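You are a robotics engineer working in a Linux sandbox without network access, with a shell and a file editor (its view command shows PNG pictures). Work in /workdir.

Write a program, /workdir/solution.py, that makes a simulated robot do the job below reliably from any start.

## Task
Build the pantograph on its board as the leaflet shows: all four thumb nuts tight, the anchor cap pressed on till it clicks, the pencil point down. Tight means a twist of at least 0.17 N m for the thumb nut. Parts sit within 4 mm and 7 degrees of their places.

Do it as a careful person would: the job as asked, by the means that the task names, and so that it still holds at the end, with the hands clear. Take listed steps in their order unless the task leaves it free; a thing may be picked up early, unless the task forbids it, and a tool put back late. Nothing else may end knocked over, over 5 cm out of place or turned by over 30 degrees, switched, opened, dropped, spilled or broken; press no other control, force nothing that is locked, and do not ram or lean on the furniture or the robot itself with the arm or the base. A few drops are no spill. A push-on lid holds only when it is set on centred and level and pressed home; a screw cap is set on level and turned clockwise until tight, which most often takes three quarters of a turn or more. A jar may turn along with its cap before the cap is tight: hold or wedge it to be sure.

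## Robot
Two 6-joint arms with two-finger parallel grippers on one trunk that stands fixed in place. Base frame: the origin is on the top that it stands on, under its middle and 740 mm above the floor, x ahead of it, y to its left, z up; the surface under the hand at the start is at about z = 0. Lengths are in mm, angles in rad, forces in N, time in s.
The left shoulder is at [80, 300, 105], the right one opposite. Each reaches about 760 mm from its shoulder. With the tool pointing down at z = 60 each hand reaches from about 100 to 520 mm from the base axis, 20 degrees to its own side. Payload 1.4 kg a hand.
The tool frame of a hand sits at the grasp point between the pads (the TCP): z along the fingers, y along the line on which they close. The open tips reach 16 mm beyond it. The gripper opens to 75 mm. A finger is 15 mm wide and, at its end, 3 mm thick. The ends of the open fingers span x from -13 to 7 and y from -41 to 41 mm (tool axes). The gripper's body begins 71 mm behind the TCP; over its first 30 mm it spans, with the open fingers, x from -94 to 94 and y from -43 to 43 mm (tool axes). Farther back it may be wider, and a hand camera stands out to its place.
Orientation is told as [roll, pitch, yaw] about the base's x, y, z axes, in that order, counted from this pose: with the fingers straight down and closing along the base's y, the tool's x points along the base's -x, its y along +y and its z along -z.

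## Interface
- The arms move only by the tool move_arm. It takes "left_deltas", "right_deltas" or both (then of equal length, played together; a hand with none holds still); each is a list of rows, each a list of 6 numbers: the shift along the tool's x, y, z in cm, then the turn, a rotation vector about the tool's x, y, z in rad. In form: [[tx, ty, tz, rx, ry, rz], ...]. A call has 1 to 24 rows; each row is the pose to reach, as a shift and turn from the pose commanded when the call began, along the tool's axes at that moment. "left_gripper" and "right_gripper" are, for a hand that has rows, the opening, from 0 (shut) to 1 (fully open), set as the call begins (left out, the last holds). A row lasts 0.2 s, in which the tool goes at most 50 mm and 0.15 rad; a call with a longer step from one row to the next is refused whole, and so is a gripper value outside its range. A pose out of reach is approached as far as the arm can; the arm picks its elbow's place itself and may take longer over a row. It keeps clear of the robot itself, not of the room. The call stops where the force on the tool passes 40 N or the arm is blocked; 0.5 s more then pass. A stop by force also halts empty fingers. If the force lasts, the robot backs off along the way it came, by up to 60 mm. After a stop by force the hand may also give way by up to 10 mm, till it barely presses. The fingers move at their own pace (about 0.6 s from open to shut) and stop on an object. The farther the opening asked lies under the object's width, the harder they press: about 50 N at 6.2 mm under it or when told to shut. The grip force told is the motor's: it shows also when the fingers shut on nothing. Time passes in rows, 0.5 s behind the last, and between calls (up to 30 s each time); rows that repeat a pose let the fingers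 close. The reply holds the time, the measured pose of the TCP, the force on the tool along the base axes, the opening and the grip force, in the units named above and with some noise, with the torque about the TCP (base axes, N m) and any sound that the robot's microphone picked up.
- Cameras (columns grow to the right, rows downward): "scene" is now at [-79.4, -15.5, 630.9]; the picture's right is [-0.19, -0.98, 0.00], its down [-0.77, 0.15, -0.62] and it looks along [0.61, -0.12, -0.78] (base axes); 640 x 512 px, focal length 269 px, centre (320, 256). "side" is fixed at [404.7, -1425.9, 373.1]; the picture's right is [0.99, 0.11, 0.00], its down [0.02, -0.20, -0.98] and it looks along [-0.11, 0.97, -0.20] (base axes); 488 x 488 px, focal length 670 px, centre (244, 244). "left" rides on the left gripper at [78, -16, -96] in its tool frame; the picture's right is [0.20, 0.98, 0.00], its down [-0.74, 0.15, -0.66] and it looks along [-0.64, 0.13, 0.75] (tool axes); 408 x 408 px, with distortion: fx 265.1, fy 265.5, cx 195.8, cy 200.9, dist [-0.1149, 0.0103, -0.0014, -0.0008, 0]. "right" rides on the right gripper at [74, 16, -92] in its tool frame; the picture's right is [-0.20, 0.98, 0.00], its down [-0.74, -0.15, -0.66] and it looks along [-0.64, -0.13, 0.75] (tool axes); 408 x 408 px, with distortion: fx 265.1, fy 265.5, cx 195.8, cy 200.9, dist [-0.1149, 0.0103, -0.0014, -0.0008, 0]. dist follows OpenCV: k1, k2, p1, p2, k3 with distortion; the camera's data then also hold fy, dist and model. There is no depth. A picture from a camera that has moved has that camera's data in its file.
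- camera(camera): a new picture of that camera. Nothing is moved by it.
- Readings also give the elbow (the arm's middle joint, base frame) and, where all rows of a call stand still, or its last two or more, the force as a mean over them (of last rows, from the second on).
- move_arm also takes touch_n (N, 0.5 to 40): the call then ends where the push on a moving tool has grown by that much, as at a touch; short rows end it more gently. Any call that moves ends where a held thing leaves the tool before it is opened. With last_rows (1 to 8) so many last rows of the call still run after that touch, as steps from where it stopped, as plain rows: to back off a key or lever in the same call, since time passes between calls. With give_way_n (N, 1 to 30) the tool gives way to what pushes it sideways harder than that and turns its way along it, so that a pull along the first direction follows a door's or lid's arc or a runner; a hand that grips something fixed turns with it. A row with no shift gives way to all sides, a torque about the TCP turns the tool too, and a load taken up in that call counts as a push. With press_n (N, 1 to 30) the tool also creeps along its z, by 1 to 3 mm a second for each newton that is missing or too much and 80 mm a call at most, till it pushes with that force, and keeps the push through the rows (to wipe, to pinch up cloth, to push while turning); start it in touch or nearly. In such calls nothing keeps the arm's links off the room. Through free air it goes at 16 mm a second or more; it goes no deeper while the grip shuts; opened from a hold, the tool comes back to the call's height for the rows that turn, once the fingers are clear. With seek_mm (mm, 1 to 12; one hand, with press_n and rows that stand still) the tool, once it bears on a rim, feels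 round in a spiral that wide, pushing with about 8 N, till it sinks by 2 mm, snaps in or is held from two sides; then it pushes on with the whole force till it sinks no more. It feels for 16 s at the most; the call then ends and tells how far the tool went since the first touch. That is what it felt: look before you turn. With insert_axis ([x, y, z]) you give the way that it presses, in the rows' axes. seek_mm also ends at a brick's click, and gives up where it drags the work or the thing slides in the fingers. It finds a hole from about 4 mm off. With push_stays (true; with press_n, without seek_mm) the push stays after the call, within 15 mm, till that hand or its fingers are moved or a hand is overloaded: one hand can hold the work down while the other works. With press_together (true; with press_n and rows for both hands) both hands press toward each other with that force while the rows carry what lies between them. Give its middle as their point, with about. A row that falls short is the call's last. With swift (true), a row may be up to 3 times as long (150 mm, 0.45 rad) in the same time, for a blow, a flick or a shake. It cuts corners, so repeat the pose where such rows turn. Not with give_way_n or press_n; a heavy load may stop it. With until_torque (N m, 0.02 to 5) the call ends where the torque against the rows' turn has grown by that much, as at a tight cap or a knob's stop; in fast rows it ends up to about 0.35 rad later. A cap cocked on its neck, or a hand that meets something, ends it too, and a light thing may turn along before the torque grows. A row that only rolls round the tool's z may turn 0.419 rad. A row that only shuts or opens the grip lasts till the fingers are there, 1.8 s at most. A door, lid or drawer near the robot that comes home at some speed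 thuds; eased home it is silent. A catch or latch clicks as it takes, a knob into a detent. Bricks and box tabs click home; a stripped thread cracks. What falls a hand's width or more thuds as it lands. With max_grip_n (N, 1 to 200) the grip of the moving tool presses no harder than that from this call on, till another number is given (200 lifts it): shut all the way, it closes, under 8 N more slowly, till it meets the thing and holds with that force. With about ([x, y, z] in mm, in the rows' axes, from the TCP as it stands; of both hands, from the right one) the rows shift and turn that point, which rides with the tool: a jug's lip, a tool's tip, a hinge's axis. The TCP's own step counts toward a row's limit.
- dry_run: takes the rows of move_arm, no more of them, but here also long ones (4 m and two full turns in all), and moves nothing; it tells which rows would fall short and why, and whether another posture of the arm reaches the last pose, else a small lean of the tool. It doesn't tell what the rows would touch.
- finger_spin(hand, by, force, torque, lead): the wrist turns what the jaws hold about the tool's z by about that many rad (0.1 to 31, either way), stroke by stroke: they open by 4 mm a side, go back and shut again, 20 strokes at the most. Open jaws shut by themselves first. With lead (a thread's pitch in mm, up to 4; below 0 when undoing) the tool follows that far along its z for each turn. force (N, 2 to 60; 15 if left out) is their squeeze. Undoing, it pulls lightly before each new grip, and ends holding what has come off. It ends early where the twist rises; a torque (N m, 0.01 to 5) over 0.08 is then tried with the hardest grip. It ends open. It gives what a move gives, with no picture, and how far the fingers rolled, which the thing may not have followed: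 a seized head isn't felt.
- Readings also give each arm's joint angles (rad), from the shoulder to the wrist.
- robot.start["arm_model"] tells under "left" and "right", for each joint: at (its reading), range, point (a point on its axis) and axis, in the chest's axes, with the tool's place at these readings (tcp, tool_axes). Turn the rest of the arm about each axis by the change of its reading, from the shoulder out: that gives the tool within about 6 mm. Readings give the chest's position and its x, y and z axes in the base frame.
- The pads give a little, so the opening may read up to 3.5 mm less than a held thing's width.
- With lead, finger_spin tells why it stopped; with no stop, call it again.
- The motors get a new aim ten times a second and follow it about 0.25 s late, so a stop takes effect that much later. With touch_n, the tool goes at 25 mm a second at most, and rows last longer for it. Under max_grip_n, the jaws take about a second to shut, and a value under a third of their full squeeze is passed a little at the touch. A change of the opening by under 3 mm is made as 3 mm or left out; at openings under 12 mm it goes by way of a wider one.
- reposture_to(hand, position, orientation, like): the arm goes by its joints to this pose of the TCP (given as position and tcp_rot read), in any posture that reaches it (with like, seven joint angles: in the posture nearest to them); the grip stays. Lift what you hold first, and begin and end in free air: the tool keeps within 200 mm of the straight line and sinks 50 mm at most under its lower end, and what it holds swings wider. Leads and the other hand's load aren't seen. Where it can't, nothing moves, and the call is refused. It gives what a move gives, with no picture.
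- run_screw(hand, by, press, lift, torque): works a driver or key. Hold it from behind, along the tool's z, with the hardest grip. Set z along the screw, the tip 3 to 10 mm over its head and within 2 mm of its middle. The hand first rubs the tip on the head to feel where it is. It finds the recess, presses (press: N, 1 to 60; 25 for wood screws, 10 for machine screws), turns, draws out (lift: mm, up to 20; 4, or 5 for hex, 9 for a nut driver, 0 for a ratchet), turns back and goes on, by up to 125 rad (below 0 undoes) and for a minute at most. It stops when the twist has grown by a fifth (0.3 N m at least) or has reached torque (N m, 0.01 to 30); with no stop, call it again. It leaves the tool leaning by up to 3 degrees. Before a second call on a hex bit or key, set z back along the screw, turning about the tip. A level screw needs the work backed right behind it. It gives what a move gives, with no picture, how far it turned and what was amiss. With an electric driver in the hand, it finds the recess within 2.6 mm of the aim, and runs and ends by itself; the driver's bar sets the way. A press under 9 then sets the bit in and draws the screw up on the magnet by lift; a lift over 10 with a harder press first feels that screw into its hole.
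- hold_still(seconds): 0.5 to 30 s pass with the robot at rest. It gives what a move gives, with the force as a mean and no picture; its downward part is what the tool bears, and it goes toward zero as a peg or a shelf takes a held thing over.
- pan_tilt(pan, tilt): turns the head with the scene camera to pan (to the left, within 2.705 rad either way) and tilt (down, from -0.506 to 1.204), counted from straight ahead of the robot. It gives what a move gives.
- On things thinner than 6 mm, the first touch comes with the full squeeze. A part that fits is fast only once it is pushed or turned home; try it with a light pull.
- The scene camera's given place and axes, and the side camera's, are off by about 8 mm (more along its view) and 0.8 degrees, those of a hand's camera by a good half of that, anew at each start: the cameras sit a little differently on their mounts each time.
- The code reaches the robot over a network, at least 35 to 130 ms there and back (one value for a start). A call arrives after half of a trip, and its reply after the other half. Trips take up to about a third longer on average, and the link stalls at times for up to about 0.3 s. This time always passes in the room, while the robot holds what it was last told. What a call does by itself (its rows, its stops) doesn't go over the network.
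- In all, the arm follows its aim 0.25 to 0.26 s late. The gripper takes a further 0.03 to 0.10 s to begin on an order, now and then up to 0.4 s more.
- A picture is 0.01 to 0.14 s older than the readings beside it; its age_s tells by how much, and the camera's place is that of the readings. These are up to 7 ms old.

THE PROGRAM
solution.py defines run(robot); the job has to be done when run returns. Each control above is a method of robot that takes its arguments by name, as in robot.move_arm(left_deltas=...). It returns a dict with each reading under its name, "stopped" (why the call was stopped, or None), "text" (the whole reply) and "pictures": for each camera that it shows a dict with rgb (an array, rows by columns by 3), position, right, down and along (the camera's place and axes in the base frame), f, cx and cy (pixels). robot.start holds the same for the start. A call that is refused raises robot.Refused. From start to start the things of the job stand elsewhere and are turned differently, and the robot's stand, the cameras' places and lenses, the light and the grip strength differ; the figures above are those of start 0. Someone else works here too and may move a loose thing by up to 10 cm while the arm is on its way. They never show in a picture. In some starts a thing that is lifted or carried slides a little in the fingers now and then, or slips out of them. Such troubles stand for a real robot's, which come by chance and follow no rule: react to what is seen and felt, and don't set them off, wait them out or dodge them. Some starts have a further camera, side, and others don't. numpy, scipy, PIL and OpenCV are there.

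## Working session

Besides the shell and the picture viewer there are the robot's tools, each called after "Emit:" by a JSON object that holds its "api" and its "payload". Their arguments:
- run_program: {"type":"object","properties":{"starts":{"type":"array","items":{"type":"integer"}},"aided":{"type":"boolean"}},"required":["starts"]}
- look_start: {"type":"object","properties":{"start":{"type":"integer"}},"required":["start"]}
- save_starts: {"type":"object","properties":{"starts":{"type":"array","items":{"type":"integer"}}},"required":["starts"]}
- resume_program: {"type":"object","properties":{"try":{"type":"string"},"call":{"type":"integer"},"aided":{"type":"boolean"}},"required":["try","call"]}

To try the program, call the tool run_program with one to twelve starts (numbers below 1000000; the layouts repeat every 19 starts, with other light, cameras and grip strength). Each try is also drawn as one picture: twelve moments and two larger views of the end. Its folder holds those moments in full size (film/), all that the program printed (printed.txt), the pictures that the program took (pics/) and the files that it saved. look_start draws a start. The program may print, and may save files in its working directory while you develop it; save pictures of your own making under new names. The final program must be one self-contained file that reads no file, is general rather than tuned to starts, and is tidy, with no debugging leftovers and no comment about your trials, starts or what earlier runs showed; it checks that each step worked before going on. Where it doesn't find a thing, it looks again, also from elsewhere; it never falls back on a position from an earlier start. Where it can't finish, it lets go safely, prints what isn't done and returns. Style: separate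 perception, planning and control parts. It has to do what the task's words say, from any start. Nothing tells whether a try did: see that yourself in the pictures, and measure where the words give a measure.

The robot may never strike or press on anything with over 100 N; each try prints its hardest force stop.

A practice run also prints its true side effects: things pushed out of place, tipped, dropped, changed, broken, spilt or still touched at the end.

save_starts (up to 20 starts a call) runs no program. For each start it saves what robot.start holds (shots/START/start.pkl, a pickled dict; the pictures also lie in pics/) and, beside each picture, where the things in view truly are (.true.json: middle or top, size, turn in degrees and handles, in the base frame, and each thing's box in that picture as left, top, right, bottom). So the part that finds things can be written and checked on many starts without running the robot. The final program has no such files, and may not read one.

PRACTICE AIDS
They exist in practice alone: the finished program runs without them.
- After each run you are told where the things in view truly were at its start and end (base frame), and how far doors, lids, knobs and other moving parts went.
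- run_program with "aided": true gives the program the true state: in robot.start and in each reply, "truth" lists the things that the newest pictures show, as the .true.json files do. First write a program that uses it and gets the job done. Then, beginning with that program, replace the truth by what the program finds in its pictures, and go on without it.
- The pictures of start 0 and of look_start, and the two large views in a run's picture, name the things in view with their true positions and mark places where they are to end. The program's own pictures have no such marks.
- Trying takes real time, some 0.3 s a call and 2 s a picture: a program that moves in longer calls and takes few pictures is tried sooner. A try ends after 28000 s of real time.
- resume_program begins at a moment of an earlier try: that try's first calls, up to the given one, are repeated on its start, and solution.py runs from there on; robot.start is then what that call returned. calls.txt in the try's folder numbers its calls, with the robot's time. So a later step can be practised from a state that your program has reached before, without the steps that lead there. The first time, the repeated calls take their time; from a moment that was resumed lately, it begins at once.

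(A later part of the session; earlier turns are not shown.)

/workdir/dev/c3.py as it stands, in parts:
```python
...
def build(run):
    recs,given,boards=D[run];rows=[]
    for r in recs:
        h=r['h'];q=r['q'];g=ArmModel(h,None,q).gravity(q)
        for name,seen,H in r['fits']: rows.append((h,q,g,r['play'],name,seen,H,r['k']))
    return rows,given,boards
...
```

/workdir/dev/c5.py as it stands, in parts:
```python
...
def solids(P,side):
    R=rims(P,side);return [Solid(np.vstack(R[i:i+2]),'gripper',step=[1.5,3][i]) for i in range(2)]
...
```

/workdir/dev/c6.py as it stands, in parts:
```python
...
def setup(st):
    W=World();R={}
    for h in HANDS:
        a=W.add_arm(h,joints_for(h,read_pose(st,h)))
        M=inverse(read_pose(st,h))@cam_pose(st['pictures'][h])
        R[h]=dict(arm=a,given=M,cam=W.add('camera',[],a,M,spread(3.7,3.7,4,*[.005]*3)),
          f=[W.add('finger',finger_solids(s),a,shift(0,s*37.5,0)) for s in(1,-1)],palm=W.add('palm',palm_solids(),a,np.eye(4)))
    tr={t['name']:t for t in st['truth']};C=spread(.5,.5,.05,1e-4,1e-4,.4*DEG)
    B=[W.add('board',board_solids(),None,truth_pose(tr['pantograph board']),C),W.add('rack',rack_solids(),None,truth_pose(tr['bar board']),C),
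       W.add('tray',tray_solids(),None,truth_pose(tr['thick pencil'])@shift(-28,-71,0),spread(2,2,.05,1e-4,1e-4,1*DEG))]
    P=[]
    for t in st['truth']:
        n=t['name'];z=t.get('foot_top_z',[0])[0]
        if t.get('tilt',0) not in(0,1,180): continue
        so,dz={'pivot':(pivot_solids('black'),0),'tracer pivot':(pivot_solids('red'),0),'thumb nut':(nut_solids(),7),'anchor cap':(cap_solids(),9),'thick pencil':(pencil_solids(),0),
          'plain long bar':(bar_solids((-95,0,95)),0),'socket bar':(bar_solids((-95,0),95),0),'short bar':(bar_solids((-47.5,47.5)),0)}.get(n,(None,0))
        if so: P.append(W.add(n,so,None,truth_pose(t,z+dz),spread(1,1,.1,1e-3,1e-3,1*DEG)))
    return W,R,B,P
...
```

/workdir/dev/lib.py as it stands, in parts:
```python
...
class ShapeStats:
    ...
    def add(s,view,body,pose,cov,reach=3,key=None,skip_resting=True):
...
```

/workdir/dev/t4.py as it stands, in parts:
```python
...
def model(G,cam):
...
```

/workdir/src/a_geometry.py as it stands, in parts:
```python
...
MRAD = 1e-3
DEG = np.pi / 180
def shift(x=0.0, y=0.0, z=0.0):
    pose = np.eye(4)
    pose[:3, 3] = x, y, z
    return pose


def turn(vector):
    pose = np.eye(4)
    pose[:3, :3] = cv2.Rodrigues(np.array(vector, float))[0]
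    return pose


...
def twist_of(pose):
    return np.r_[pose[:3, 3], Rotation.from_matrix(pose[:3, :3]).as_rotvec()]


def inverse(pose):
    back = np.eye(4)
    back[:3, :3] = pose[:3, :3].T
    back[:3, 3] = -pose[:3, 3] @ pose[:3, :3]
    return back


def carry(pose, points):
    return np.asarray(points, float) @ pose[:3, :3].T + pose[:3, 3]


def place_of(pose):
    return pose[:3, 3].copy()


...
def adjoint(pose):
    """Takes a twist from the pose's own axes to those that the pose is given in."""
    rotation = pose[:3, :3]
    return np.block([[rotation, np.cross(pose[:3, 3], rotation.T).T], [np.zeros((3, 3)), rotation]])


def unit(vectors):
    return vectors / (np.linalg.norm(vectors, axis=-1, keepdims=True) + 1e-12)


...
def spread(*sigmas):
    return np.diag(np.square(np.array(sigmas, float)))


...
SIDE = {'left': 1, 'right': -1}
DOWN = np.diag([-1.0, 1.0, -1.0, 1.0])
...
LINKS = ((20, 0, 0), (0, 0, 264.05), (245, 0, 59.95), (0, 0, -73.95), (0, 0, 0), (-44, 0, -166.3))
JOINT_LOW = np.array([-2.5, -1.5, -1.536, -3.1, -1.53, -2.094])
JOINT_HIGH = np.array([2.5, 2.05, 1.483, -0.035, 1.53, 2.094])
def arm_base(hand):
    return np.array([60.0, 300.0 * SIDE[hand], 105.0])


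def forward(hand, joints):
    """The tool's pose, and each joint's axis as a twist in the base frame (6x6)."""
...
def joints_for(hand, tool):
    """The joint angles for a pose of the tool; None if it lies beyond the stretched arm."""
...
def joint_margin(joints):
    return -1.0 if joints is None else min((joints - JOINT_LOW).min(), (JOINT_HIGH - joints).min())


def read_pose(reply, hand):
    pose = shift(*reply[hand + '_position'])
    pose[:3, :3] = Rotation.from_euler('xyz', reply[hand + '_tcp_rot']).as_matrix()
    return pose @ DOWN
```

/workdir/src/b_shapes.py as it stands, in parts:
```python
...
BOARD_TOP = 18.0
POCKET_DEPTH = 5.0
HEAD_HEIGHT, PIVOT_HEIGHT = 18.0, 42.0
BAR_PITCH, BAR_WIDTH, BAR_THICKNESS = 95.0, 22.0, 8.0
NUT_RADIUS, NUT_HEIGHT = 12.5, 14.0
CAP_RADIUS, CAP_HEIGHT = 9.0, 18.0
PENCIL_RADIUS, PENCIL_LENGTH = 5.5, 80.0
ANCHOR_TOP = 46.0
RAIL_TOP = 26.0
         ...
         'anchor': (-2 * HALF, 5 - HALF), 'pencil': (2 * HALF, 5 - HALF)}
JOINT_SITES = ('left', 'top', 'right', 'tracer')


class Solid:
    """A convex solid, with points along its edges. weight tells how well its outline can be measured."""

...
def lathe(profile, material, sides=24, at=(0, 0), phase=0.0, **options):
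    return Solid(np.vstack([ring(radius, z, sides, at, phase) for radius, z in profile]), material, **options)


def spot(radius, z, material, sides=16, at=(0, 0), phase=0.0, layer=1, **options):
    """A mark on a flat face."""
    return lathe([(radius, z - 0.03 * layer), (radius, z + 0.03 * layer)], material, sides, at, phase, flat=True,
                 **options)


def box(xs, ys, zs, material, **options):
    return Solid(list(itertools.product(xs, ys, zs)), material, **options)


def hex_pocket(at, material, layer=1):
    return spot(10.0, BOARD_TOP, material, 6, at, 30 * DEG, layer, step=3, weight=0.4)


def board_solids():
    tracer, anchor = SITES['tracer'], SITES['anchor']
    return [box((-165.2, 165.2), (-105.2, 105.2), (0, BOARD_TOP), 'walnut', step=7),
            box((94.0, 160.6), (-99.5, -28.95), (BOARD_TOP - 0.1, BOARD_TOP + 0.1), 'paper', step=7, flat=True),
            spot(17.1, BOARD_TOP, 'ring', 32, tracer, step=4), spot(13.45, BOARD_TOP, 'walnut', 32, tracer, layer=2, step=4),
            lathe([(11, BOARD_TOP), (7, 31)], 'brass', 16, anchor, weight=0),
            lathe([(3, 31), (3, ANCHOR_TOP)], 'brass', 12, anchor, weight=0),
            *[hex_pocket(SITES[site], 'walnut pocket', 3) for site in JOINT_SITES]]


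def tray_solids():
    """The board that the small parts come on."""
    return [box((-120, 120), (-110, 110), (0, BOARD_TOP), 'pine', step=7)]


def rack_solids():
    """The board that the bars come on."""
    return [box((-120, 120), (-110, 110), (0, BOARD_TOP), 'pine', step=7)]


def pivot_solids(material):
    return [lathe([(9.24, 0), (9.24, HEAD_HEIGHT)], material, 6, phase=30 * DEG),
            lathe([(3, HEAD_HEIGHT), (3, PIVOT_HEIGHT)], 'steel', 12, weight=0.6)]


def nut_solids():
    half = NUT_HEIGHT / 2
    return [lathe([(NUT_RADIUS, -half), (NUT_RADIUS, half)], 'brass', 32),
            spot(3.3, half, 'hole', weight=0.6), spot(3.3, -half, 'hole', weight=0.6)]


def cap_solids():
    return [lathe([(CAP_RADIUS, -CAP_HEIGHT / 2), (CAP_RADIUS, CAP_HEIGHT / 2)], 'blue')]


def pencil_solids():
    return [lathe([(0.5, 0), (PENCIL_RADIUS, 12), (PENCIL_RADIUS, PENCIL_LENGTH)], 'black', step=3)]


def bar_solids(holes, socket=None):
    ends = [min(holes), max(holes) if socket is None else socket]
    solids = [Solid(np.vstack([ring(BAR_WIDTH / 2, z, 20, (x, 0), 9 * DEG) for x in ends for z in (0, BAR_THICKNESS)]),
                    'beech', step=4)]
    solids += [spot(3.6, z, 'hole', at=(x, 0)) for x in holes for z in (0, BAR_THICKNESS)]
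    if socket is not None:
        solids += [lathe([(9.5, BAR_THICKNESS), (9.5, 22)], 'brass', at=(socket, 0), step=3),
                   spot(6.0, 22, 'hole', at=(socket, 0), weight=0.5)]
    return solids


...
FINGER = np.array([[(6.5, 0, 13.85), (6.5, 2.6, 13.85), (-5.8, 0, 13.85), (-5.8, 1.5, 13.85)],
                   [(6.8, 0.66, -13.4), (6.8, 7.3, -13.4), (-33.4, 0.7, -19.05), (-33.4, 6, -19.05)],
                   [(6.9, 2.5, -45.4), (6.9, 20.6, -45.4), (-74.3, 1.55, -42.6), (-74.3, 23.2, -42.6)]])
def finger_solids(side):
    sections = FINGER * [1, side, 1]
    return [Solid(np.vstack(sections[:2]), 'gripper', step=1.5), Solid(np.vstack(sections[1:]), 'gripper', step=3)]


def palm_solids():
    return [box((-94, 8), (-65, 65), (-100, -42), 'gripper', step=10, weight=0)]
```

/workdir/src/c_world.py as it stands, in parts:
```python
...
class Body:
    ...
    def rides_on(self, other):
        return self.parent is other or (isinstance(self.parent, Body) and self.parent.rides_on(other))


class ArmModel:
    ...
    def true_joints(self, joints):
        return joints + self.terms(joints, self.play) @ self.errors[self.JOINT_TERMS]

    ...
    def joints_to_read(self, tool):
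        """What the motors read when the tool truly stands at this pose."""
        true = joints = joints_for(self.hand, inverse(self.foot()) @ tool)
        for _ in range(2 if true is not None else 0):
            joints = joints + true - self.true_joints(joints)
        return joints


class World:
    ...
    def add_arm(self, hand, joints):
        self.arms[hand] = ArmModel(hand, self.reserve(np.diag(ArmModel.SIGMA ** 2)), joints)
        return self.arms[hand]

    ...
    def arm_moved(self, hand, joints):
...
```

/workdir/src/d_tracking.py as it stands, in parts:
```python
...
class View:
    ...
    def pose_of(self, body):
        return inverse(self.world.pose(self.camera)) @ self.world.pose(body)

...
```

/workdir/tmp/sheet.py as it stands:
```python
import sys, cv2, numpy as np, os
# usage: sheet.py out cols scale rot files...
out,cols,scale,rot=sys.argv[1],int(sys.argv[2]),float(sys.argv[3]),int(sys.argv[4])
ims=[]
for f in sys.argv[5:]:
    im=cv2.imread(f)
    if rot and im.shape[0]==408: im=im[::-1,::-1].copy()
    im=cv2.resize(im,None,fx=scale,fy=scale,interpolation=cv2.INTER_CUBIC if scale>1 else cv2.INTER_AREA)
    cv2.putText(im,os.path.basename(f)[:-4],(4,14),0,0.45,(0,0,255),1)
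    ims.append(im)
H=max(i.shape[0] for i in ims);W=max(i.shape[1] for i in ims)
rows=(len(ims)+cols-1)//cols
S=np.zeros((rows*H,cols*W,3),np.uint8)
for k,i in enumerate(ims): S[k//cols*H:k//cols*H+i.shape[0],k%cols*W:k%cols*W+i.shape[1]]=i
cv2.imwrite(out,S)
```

View /workdir/tmp/s.png

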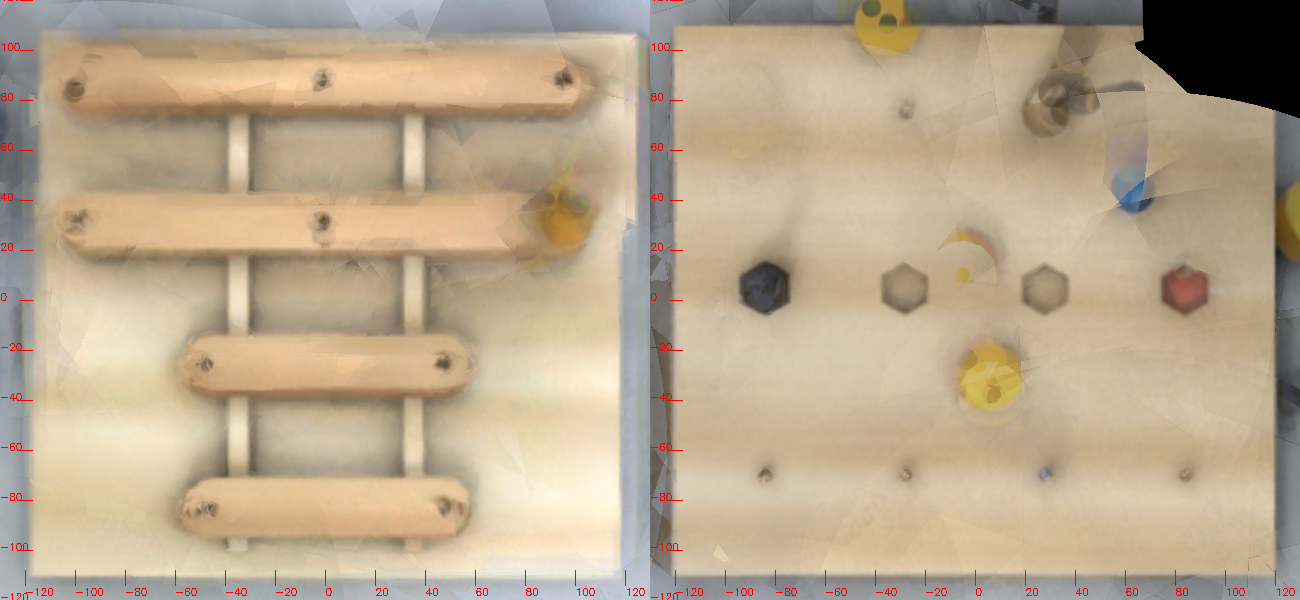

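```bash
cd /workdir; python - <<'EOF'
s=open('src/b_shapes.py').read()
a=s.index("def tray_solids");b=s.index("def bar_solids")
s=s[:a]+'''def tray_solids():
    """The board that the small parts come on."""
    return [box((-120, 120), (-110, 110), (0, BOARD_TOP), 'pine', step=7),
            lathe([(9.5, BOARD_TOP), (9.5, TUBE_TOP)], 'pine', 12, TUBE_SITE, weight=0),
            *[lathe([(2.5, BOARD_TOP), (2.5, 24)], 'pine', 6, site, weight=0) for site in TRAY_PEGS],
            *[hex_pocket(site, 'pine pocket', 0) for site in TRAY_POCKETS]]


def rack_solids():
    """The board that the bars come on."""
    return [box((-120, 120), (-110, 110), (0, BOARD_TOP), 'pine', step=7),
            *[box((x - 4, x + 4), (-100, 100), (BOARD_TOP, RAIL_TOP), 'pine', step=7, weight=0) for x in (-35, 35)]]


def pivot_solids(material):
    return [lathe([(9.24, 0), (9.24, HEAD_HEIGHT)], material, 6, phase=30 * DEG),
            lathe([(2.9, HEAD_HEIGHT), (2.9, PIVOT_HEIGHT - 1), (2.2, PIVOT_HEIGHT)], 'steel', 12, weight=0.6)]


def nut_solids():
    """A disc on a narrow collar."""
    return [lathe([(12.1, NUT_COLLAR), (12.1, NUT_HEIGHT)], 'brass', 32),
            lathe([(6, 0), (6, NUT_COLLAR)], 'brass', 16),
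            spot(2.4, NUT_HEIGHT, 'hole', 12), spot(2.4, 0, 'hole', 12)]


def cap_solids():
    return [lathe([(8.7, 0), (8.7, 15), (6.2, 16.8), (2, CAP_HEIGHT)], 'blue'), spot(3.0, 0, 'hole', 12, weight=0.5)]


def pencil_solids():
    return [lathe([(0.5, 0), (5.2, 12), (5.2, PENCIL_LENGTH - 1), (4.2, PENCIL_LENGTH)], 'black', step=3)]


'''+s[b:]
s=s.replace("NUT_RADIUS, NUT_HEIGHT = 12.5, 14.0","NUT_RADIUS, NUT_HEIGHT, NUT_COLLAR = 12.5, 14.0, 5.0")
s=s.replace("JOINT_SITES = ('left', 'top', 'right', 'tracer')\n","""JOINT_SITES = ('left', 'top', 'right', 'tracer')
TRAY_POCKETS = [(x, 5) for x in (-84, -28, 28, 84)]
TRAY_PEGS = [(x, -70) for x in (-84, -28, 28, 84)] + [(-28, 76)]
TUBE_SITE, TUBE_TOP = (28, 76), 40.0
""")
s=s.replace("""def hex_pocket(at, material, layer=1):
    return spot(10.0, BOARD_TOP, material, 6, at, 30 * DEG, layer, step=3, weight=0.4)""","""def hex_pocket(at, material, weight):
    return spot(10.1, BOARD_TOP, material, 6, at, 30 * DEG, layer=3, step=3, weight=weight)""").replace("'walnut pocket', 3)","'walnut pocket', 0.3)")
s=s.replace("spot(3.6, z, 'hole'","spot(3.7, z, 'hole'").replace("lathe([(9.5, BAR_THICKNESS), (9.5, 22)]","lathe([(10.5, BAR_THICKNESS), (10.5, 22)]").replace("spot(6.0, 22, 'hole', at=(socket, 0), weight=0.5)","spot(6.0, 22, 'hole', at=(socket, 0), weight=0)")
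s=s.replace("""            lathe([(11, BOARD_TOP), (7, 31)], 'brass', 16, anchor, weight=0),
            lathe([(3, 31), (3, ANCHOR_TOP)], 'brass', 12, anchor, weight=0),
""","""            lathe([(15, BOARD_TOP), (15, 20), (9, 26)], 'brass', 24, anchor, weight=0.3),
            lathe([(10, 26), (10, 31)], 'brass', 24, anchor, weight=0.3),
            lathe([(3, 31), (3, ANCHOR_TOP)], 'brass', 12, anchor, weight=0.3),
""")
open('src/b_shapes.py','w').write(s)
s=open('dev/c6.py').read()
s=s.replace("(nut_solids(),7)","(nut_solids(),0)").replace("(cap_solids(),9)","(cap_solids(),0)").replace("shift(-28,-71,0)","shift(-28,-76,0)")
open('dev/c6.py','w').write(s)
EOF
cd dev; cat t9.py | head -40; python c6.py | tail -n +7 | grep -v -E "pocket|hole .*47|walnut|paper|ring"
```

```text
import sys; sys.path.insert(0,'dev')
from k import *
from scipy.optimize import least_squares
np.set_printoptions(precision=2,suppress=True,linewidth=200)
X=[]
for s in (7,8,13):
    D=pickle.load(open(f'runs/009_start{s}/pulse.pkl','rb'))
    for r in (170,240,310,370,420,470):
        Rm=[d for d in D if d[0]=='ramp' and d[1]==r];S=Rm[0][3]
        mid=(np.mean([d[4] for d in Rm if d[3][0]>0],0)+np.mean([d[4] for d in Rm if d[3][0]<0],0))/2
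        for d in D:
            if d[0]=='pulse' and d[1]==r:
                for a in (0,1): X.append((d[5],r,(d[3][a]+mid[a])*1000,d[4][a]*1000,mid[a]*1000))
for w in (1,2):
    Y=[x for x in X if x[0]==w];r=(np.array([x[1] for x in Y])-320)/100;A=np.array([x[2] for x in Y]);dq=np.array([x[3] for x in Y])
    for j in range(6):
        o=[k for k in range(6) if k!=j]
        def f(p):
            a=A[:,j]+A[:,o]@p[5:]
            return p[0]*(np.maximum(0,a-p[1]-p[3]*r)+np.minimum(0,a-p[2]+p[4]*r))-dq[:,j]
        t=[8,35,25,20,20,20][j]*(1 if w==1 else .7)
        s=least_squares(f,np.r_[.3,t,-t,np.zeros(7)],loss='soft_l1')
        print(w,j+1,s.x[:5],'coupling',s.x[5:],'rms',round(np.std(s.fun),2))
rack 137 pictures
   0 pine [0. 0. 9.] n 5891 shift [ 0.06 -0.05  0.12] grow [ 0.01 -0.14 -0.46] mad 0.11
board 285 pictures
   4 brass [-134.4  -62.2   22. ] n 3423 shift [-0.31 -0.09  0.01] grow [-1.71 -1.74 -0.61] mad 0.18
   5 brass [-134.4  -62.2   28.5] n 416 shift [-0.2   0.1  -1.56] grow [-0.04 -1.41 -1.5 ] mad 0.54
   6 brass [-134.4  -62.2   38.5] n 580 shift [-0.24  0.02 -1.06] grow [-0.12 -0.28 -1.06] mad 0.38
socket bar 48 pictures
   0 beech [0. 0. 4.] n 28 shift [-0.14  0.27  0.38] grow [-0.07 -0.12  0.38] mad 0.09
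   5 brass [95.  0. 15.] n 731 shift [-0.04  0.09  0.33] grow [-0.18 -0.2   0.09] mad 0.17
plain long bar 33 pictures
   0 beech [0. 0. 4.] n 274 shift [-0.17  0.23  0.27] grow [-0.15  0.    0.27] mad 0.06
   2 hole [-95.   0.   8.] n 360 shift [ 0.01 -0.19  0.  ] grow [-0.07 -0.11  0.  ] mad 0.17
   4 hole [0. 0. 8.] n 380 shift [ 0.1  -0.12  0.  ] grow [-0.02 -0.14  0.  ] mad 0.11
   6 hole [95.  0.  8.] n 240 shift [-0.04  0.04  0.  ] grow [-0.05 -0.07  0.  ] mad 0.15
short bar 83 pictures
   0 beech [0. 0. 4.] n 43 shift [-0.07 -0.05  0.07] grow [0.   0.04 0.07] mad 0.06
tray 152 pictures
   0 pine [0. 0. 9.] n 6945 shift [ 0.01  0.04 -0.21] grow [-0.05 -0.05 -0.36] mad 0.10
thumb nut 54 pictures
   0 brass [0.  0.  9.5] n 1759 shift [-0.01  0.03 -0.16] grow [-0.01 -0.04  0.36] mad 0.21
   2 hole [ 0.  0. 14.] n 398 shift [-0.05  0.05  0.  ] grow [-0.38 -0.51  0.  ] mad 0.52
pivot 34 pictures
   0 black [0. 0. 9.] n 760 shift [ 0.14  0.13 -0.11] grow [ 0.11  0.08 -0.85] mad 0.24
   1 steel [ 0.  0. 30.] n 863 shift [-0.01  0.01  1.36] grow [-0.16 -0.01 -1.62] mad 0.35
thick pencil 6 pictures
   0 black [ 0.  0. 40.] n 174 shift [-0.01 -0.03  0.  ] grow [-0.04  0.07  0.  ] mad 0.17
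anchor cap 7 pictures
   0 blue [0. 0. 9.] n 226 shift [ 0.12  0.06 -0.02] grow [ 0.02 -0.06  0.24] mad 0.15
tracer pivot 3 pictures
   0 red [0. 0. 9.] n 64 shift [-0.19 -0.07 -0.05] grow [ 0.2  -0.02 -0.05] mad 0.22
   1 steel [ 0.  0. 30.] n 80 shift [0.19 0.13 0.08] grow [-0.12 -0.24 -0.  ] mad 0.33
{'rack': [0.76, 0.93], 'board': [0.82, 0.94], 'socket bar': [0.85, 0.95], 'plain long bar': [0.89, 0.96], 'short bar': [0.88, 0.94], 'tray': [0.68, 0.92], 'thumb nut': [0.64, 0.76], 'pivot': [0.62, 0.81], 'thick pencil': [0.61, 0.72], 'anchor cap': [0.85, 0.95], 'tracer pivot': [0.74, 0.79]}
```

View /workdir/tmp/s.png

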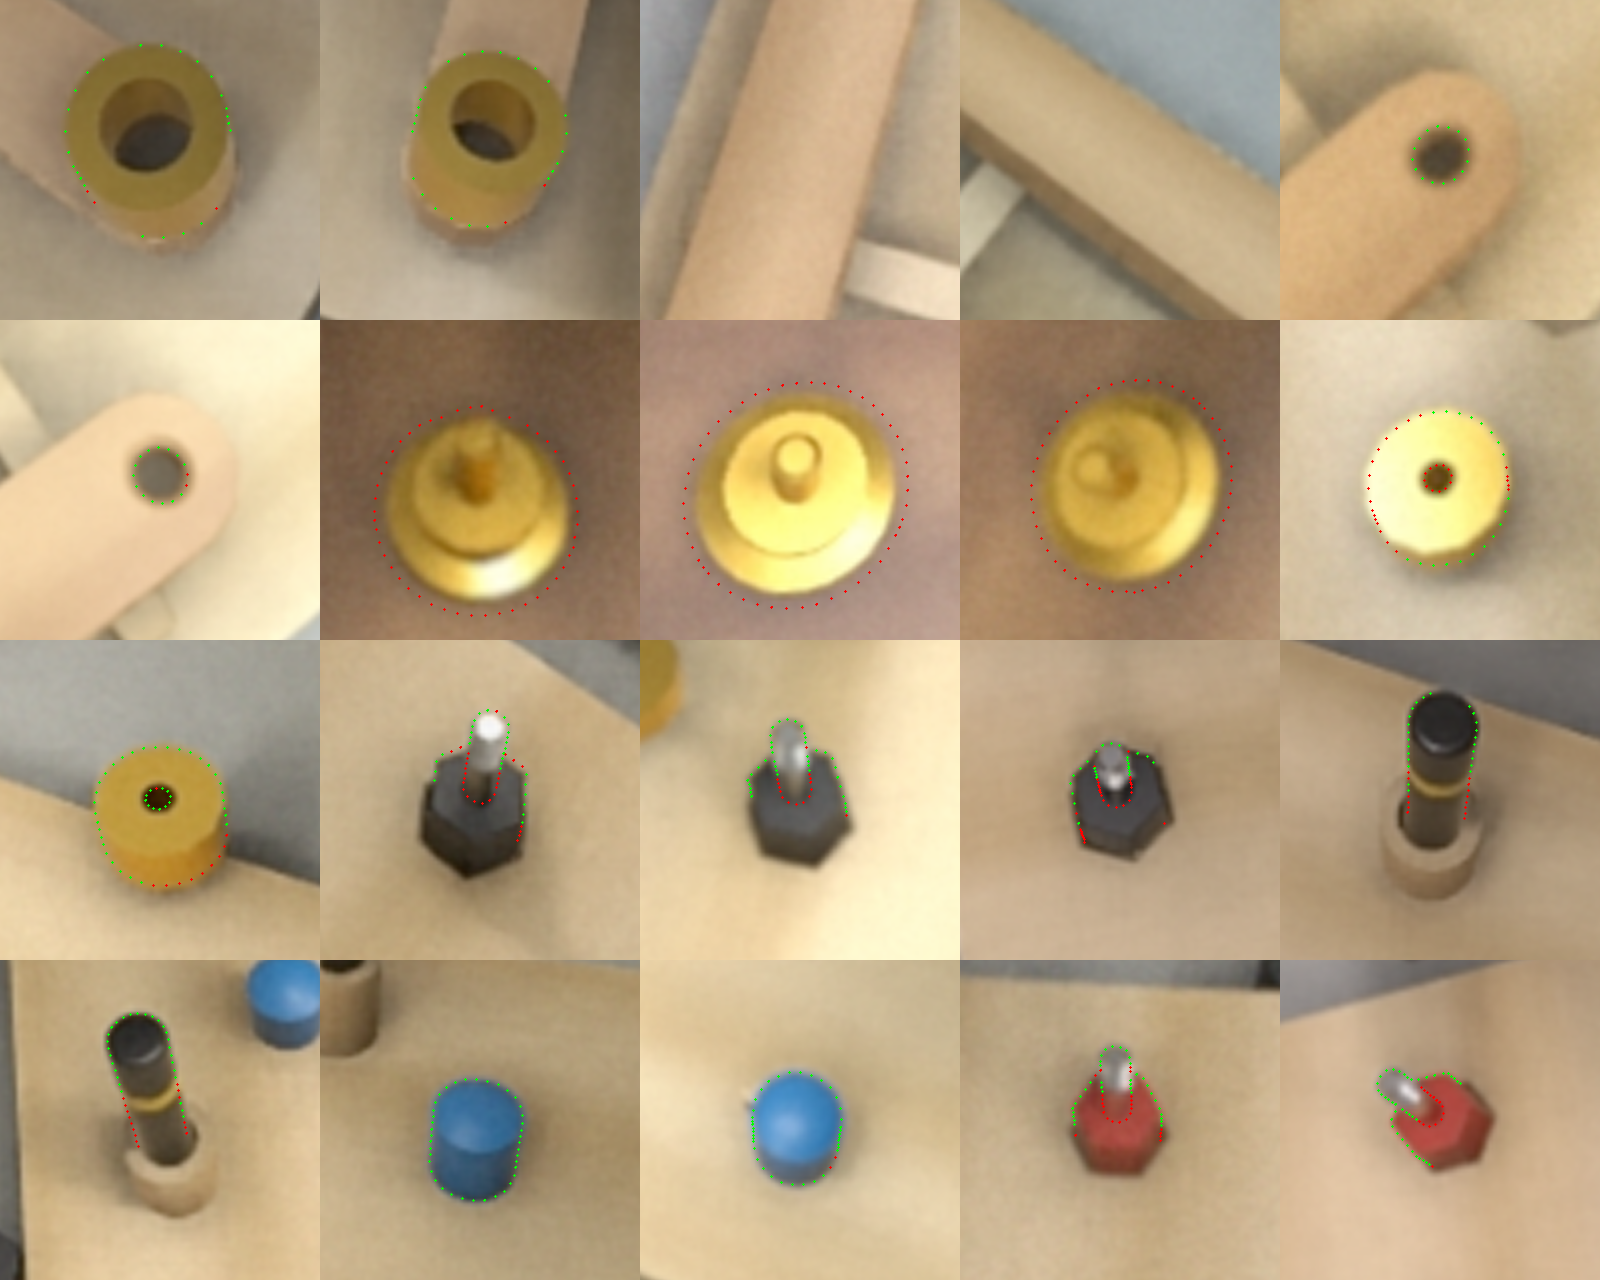

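```bash
cd /workdir
python - <<'EOF'
s=open('/workdir/src/b_shapes.py').read()
s=s.replace("""lathe([(15, BOARD_TOP), (15, 20), (9, 26)], 'brass', 24, anchor, weight=0.3),
            lathe([(10, 26), (10, 31)], 'brass', 24, anchor, weight=0.3),
            lathe([(3, 31), (3, ANCHOR_TOP)], 'brass', 12, anchor, weight=0.3),""","""lathe([(13.3, BOARD_TOP), (13.3, 19.5), (8.5, 24)], 'brass', 24, anchor, weight=0.3),
            lathe([(9, 24), (9, SEAT)], 'brass', 24, anchor, weight=0.2),
            lathe([(2.9, SEAT), (2.9, ANCHOR_TOP - 1.5), (2, ANCHOR_TOP)], 'brass', 12, anchor, weight=0.3),""")
s=s.replace("HEAD_HEIGHT, PIVOT_HEIGHT = 18.0, 42.0","HEAD_HEIGHT, PIVOT_HEIGHT = 17.0, 42.0\nSEAT = BOARD_TOP - POCKET_DEPTH + HEAD_HEIGHT")
s=s.replace("""    return [box((-94, 8), (-65, 65), (-100, -42), 'gripper', step=10, weight=0)]
""","""    return [box((-94, 8), (-65, 65), (-100, -42), 'gripper', step=10, weight=0)]


def housing_solids():
    \"\"\"The gripper's body and its camera, for keeping clear.\"\"\"
    return [box((-94, 96), (-45, 45), (-125, -70), 'gripper', step=8, weight=0),
            box((-85, 8), (-62, 62), (-85, -58), 'gripper', step=8, weight=0)]
""")
open('/workdir/src/b_shapes.py','w').write(s)
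EOF
cat > src/f_control.py <<'EOF'


# ======================================================================================================
# Control: soft joints with friction
# ======================================================================================================

ROW_TIME, MOST_ROWS, ROW_SHIFT, ROW_TURN = 0.2, 24, 48.0, 0.145
OPEN_WIDTH = 75.0
TIP = 16.0
FAST, STEADY, SLOW = 190.0, 60.0, 25.0
JOINT_LAG = np.array([0.06, 0.05, 0.05, 0.14, 0.14, 0.14])
PULSE_GAIN = np.array([0.2, 0.6, 0.47, 0.35, 0.37, 0.36])


class Setback(Exception):
    """A step went otherwise than planned."""


def friction_band(joints):
    """How far the command has to lead each joint, upward and downward, to make it move."""
    out = 2.64 * np.sin(joints[1]) - 0.8
    middle, half = np.array([0, 0, -3, 0, 0, 0]), np.array([5, 18 + 4.5 * out, 18, 17, 15, 14])
    return (middle + half) * MRAD, (middle - half) * MRAD


def pulse_for(joints, change):
    """How far one row has to swing out to leave each joint moved by a few mrad."""
    out = 2.64 * np.sin(joints[1]) - 0.8
    up, down = np.array([10, 28.5 + 8.6 * out, 23, 12, 20, 17]), -np.array([10, 37 + 10 * out, 27, 24, 27, 24])
    return np.where(np.abs(change) < 0.3 * MRAD, 0, np.where(change > 0, up, down) * MRAD + change / PULSE_GAIN)


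class Hand:
    """One arm. Poses given to it are true ones; aim is what the motors were last told."""

    def __init__(self, robot, world, name):
        self.robot, self.world, self.name = robot, world, name
        start = robot.start
        self.model = world.add_arm(name, joints_for(name, read_pose(start, name)))
        self.mount = inverse(read_pose(start, name)) @ camera_pose(start['pictures'][name])
        self.camera = world.add('camera', [], self.model, self.mount, spread(3.7, 3.7, 4, 0.005, 0.005, 0.005))
        self.fingers = [world.add('finger', finger_solids(side), self.model, np.eye(4)) for side in (1, -1)]
        self.palm = world.add('palm', palm_solids(), self.model, np.eye(4))
        self.aim, self.held, self.parked = None, None, False
        self.note(start)

    @property
    def joints(self):
        return self.model.joints

    @property
    def tool(self):
        return self.model.tool()

    def note(self, reply):
        self.reply, self.width = reply, reply[self.name + '_gripper_width']
        self.squeeze = reply[self.name + '_grasp_force']
        self.world.arm_moved(self.name, joints_for(self.name, read_pose(reply, self.name)))
        for finger, side in zip(self.fingers, (1, -1)):
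            finger.pose = shift(0, side * self.width / 2, 0)

    def synchronise(self):
        """Tells the motors the pose that they read, so that the command is known again."""
        self.aim = self.joints.clip(JOINT_LOW + 0.01, JOINT_HIGH - 0.01)
        pose = forward(self.name, self.aim)[0]
        angles = Rotation.from_matrix((pose @ DOWN)[:3, :3]).as_euler('xyz')
        self.note(self.robot.reposture_to(hand=self.name, position=place_of(pose).tolist(), orientation=angles.tolist()))

    def send(self, aims, width=None, **options):
        """Plays joint commands, one a row; a step too long for a row takes several."""
        if self.aim is None:
            self.synchronise()
        rows, last = [], self.aim
        for aim in np.clip(aims, JOINT_LOW + 0.004, JOINT_HIGH - 0.004):
            step = twist_of(inverse(forward(self.name, last)[0]) @ forward(self.name, aim)[0])
            count = int(max(np.linalg.norm(step[:3]) / ROW_SHIFT, np.linalg.norm(step[3:]) / ROW_TURN)) + 1
            rows += list(np.linspace(last, aim, count + (count > 1) + 1)[1:])
            last = aim
        if width is not None:
            options[self.name + '_gripper'] = float(np.clip(width / OPEN_WIDTH, 0, 1))
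        for chunk in np.array_split(rows, -(-len(rows) // MOST_ROWS)):
            back = inverse(forward(self.name, self.aim)[0])
            deltas = [(twist_of(back @ forward(self.name, aim)[0]) * [0.1, 0.1, 0.1, 1, 1, 1]).tolist() for aim in chunk]
            before = self.joints.copy(), self.aim  # DEV
            self.note(self.robot.move_arm(**{self.name + '_deltas': deltas}, **options))
            self.aim = chunk[-1]
            log_move(self, before, chunk)  # DEV
            if self.reply['stopped'] or 'as far as the arm can' in self.reply['text']:
                self.aim = None
                raise Setback(f'the {self.name} arm was stopped ({self.reply["stopped"] or "out of reach"})')

    def leading(self, path):
        """The commands under which the joints follow a path in spite of their friction and lag."""
        path = np.array(path)
        steps = np.diff(np.vstack([self.joints, path]), axis=0)
        way = np.clip(np.cumsum(steps, 0) - np.cumsum(np.vstack([np.zeros((3, 6)), steps]), 0)[:-3], -1, 1)
        way = np.where(np.abs(path - self.joints).max(0) < 1.5 * MRAD, 0, np.clip(way / MRAD, -1, 1))
        up, down = np.array([friction_band(joints) for joints in path]).transpose(1, 0, 2)
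        aims = path + np.where(way > 0, up, -down) * way
        aims[:-1] += JOINT_LAG / ROW_TIME * steps[1:]
        return list(aims)

    def follow(self, path, width=None):
        """Runs through joint readings, one a row, and rests at the last with no strain on the joints."""
        aims = self.leading(path)
        self.send(aims + [aims[-1], path[-1]], width)

    def pace(self, waypoints, speed):
        """Joint readings row by row along straight lines in joint space, easing in and out."""
        points = np.array([self.joints] + list(waypoints))
        poses = [forward(self.name, joints)[0] for joints in points]
        costs = [max(np.linalg.norm(twist[:3]), 330 * np.linalg.norm(twist[3:]), 300 * np.abs(b - a).max(), 1e-6)
                 for twist, a, b in zip([twist_of(inverse(p) @ q) for p, q in zip(poses, poses[1:])], points, points[1:])]
        marks = np.r_[0, np.cumsum(costs)]
        count = int(marks[-1] / (speed * ROW_TIME)) + 1
        steps = np.r_[0.5, np.ones(count - 1), 0.5, 0.2] if speed > SLOW else np.ones(count)
        at = np.cumsum(steps) / steps.sum() * marks[-1]
        return np.array([np.interp(at, marks, column) for column in points.T]).T

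    def line(self, goal, start=None):
        """Joint readings along the tool's straight way to a pose; it leans outward where it must."""
        start = self.tool if start is None else start
        twist = twist_of(inverse(start) @ goal)
        count = int(max(np.linalg.norm(twist[:3]) / 12, np.linalg.norm(twist[3:]) / 0.1)) + 1
        way = [self.nearest(start @ pose_of(twist * k / count)) for k in range(1, count + 1)]
        if any(joints is None for joints in way):
            raise Setback(f'the {self.name} hand cannot reach')
        return way

    def nearest(self, tool, margin=0.02):
        """Joint readings for the tool's place, with the least outward lean that brings it within reach."""
        place = place_of(tool)
        axis = unit(np.cross(place - arm_base(self.name), Z))
        for lean in np.arange(0, 50) * DEG:
            joints = self.model.joints_to_read(shift(*place) @ turn(axis * lean) @ shift(*-place) @ tool)
            if joint_margin(joints) >= margin:
                return joints
        return None

    def glide(self, goal, speed=SLOW, width=None):
        self.follow(self.pace(self.line(goal), speed), width)

    def error_at(self, goal, point):
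        """The twist from the tool to the goal at a point that rides with it, and how the joints change it."""
        here = carry(self.tool, point)
        error = np.r_[carry(goal, point) - here, twist_of(goal @ inverse(self.tool))[3:]]
        return error, adjoint(shift(*-here)) @ forward(self.name, self.model.true_joints(self.joints))[1]

    def trim(self, goal, point, tolerance, tries=7):
        """Jogs the joints by short pulses till the pose is met, with the wrist alone where that is enough."""
        tolerance = np.array(tolerance, float)
        for attempt in range(tries + 1):
            error, rates = self.error_at(goal, point)
            if np.all(np.abs(error) < tolerance) or attempt == tries:
                return attempt < tries
            for chosen in ([3, 4], [3, 4, 5], [1, 3, 4, 5], [0, 1, 3, 4, 5], [0, 1, 2, 3, 4, 5]):
                change = np.zeros(6)
                change[chosen] = np.linalg.lstsq(rates[:, chosen] / tolerance[:, None], error / tolerance, rcond=None)[0]
                if np.all(np.abs(error - rates @ change) < 0.75 * tolerance):
                    break
            here = self.joints
            if np.abs(change).max() > 16 * MRAD:
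                self.follow([here + change / 2, here + change])
            else:
                self.send([here, here + pulse_for(here, change), here])

    def sunk(self, depth, point):
        """The joint readings after the shoulder alone has lowered a point of the tool by this much."""
        joints, goal = self.joints.copy(), carry(self.tool, point)[2] - depth
        for _ in range(3):
            x, y, z = carry(self.model.tool(joints), point) - arm_base(self.name)
            joints[1] += (z + arm_base(self.name)[2] - goal) / (np.hypot(x, y) - LINKS[0][0])
        return joints

    def sink(self, depth, point, speed=10.0, rest=True, **options):
        """Lowers a point of the tool by the shoulder alone, while friction holds the other joints."""
        count = int(abs(depth) / (speed * ROW_TIME)) + 1
        aims = self.leading(np.linspace(self.joints, self.sunk(depth, point), count + 1)[1:])
        self.send(aims + aims[-1:], **options)
        if rest:
            self.relax()

    def relax(self, width=None, rows=1, **options):
        self.send([self.joints] * rows, width, **options)

    def set_width(self, width, **options):
        self.send([self.joints if self.aim is None else self.aim] * 2, width, **options)


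def camera_pose(picture):
    left, _, right = np.linalg.svd(np.array([picture['right'], picture['down'], picture['along']], float).T)
    pose = shift(*picture['position'])
    pose[:3, :3] = left @ right
    return pose
EOF
cat > src/g_planning.py <<'EOF'


# ======================================================================================================
# Planning: keeping clear
# ======================================================================================================

HOUSING = housing_solids()
WORK_MARGIN = 0.05
NEAREST_RADIUS = 150.0


def gap_between(first, first_pose, second, second_pose, enough):
    """A lower bound of the distance between two solids, or enough if they lie farther apart."""
    relative = inverse(first_pose) @ second_pose
    middle = carry(relative, second.middle)
    if (first.planes[:, :3] @ middle + first.planes[:, 3]).max() > second.radius + enough:
        return enough
    gaps = [(carry(pose, np.vstack([b.vertices, b.edges[:, 0]])) @ a.planes[:, :3].T + a.planes[:, 3]).max(1).min()
            for a, b, pose in ((first, second, relative), (second, first, inverse(relative)))]
    return min(*gaps, enough)


class Obstacles:
    """All that stands on the table, but for some bodies."""

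    def __init__(self, world, spared=()):
        arms = list(world.arms.values())
        self.solids = [(solid, pose) for body in world.bodies
                       if body.known and body not in spared and not any(body.rides_on(arm) for arm in arms)
                       for pose in [world.pose(body)] for solid in body.solids if not solid.flat]
        self.middles = np.array([carry(pose, solid.middle) for solid, pose in self.solids]).reshape(-1, 3)
        self.radii = np.array([solid.radius for solid, _ in self.solids])
        self.tops = np.array([carry(pose, solid.vertices)[:, 2].max() for solid, pose in self.solids])

    def gap(self, moving, enough):
        """The least distance of these (solid, pose) pairs from the obstacles and the table, up to enough."""
        for solid, pose in moving:
            low = carry(pose, solid.vertices)[:, 2].min()
            enough = min(enough, low)
            near = np.linalg.norm(self.middles - carry(pose, solid.middle), axis=1) < self.radii + solid.radius + enough
            for index in np.flatnonzero(near & (self.tops > low - enough)):
                enough = gap_between(*self.solids[index], solid, pose, enough)
        return enough


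def gripper_at(hand, tool, width):
    fingers = [(solid, tool @ shift(0, side * width / 2, 0)) for finger, side in zip(hand.fingers, (1, -1))
               for solid in finger.solids]
    tips = [(solid, pose @ shift(0, 0, TIP - FINGER[0, 0, 2])) for solid, pose in fingers[::2]]
    return tips + fingers[1::2] + [(solid, tool) for solid in HOUSING]


def load_at(hand, tool):
    return [(solid, tool @ hand.held.pose) for solid in hand.held.solids if not solid.flat] if hand.held else []


def workable(hand, tool, margin=WORK_MARGIN):
    """Whether the arm reaches this pose with room to trim it, and without folding onto itself."""
    if np.linalg.norm((place_of(tool) - arm_base(hand.name))[:2]) < NEAREST_RADIUS:
        return False
    return joint_margin(hand.model.joints_to_read(tool)) >= margin


def route(hand, goal, width):
    """Joint readings for a way to the goal: straight up, across at the lowest clear height, straight down."""
    obstacles, start = Obstacles(hand.world), hand.tool
    best = -np.inf, None
    for height in np.arange(min(start[2, 3], goal[2, 3]), 230, 15):
        over_start, over_goal = (shift(0, 0, max(height - pose[2, 3], 0)) @ pose for pose in (start, goal))
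        try:
            up, down = hand.line(over_start), hand.line(over_goal, goal)[::-1] + [hand.nearest(goal)]
        except Setback:
            continue
        count = int(np.abs(up[-1] - down[0]).max() / 0.06) + 2
        tools = [hand.model.tool(joints) for joints in np.linspace(up[-1], down[0], count)]
        gaps = [obstacles.gap(gripper_at(hand, tool, width) + load_at(hand, tool), 20) for tool in tools]
        wanted = np.minimum(18, 8 + 0.15 * np.linalg.norm(place_of(goal) - place_of(start)) + 20 * np.abs(up[-1] - down[0]).max())
        if min(gaps) >= wanted:
            return up, down
        best = max(best, (min(gaps), (up, down)), key=lambda pair: pair[0])
    if best[0] < 5:
        raise Setback(f'no clear way for the {hand.name} hand')
    return best[1]


def travel(hand, goal, width=None):
    """Takes the hand to a pose in free air."""
    up, down = route(hand, goal, max(hand.width, width or 0))
    legs = [hand.pace(up, STEADY * 1.5)] if np.abs(up[-1] - hand.joints).max() > 0.02 else []
    legs.append(hand.pace(down[:1], FAST, up[-1] if legs else None))
    if np.abs(down[-1] - down[0]).max() > 0.02:
        legs.append(hand.pace(down, STEADY * 1.5, down[0]))
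    hand.follow(np.vstack(legs), width)
    hand.parked = False


def park(hand):
    """Raises the hand and swings it out to its own side."""
    if not hand.parked:
        travel(hand, forward(hand.name, np.array([1.45 * SIDE[hand.name], -0.2, 0.1, -0.3, 0, 0]))[0])
        hand.parked = True
EOF
python - <<'EOF'
s=open('/workdir/src/f_control.py').read()
s=s.replace("def pace(self, waypoints, speed):","def pace(self, waypoints, speed, start=None):").replace("np.array([self.joints] + list(waypoints))","np.array([self.joints if start is None else start] + list(waypoints))")
open('/workdir/src/f_control.py','w').write(s)
EOF
cat > build.sh <<'EOF'
#!/bin/bash
# build.sh [experiment file] : development build with logging; build.sh final : the tidy program
cd /workdir
if [ "$1" = final ]; then cat src/[a-y]_*.py | grep -v '# DEV$' > solution.py
else cat src/[a-y]_*.py dev/hooks.py $1 > solution.py; fi
python -c "import ast;ast.parse(open('/workdir/solution.py').read())" && wc -l solution.py
EOF
chmod +x build.sh; python tmp/sheet.py tmp/s.png 2 1.25 0 runs/011_start17/pics/0{08,10}_scene.png runs/011_start4/pics/008_scene.png runs/011_start4/pics/000_side.png
```

```text
(no output)
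```

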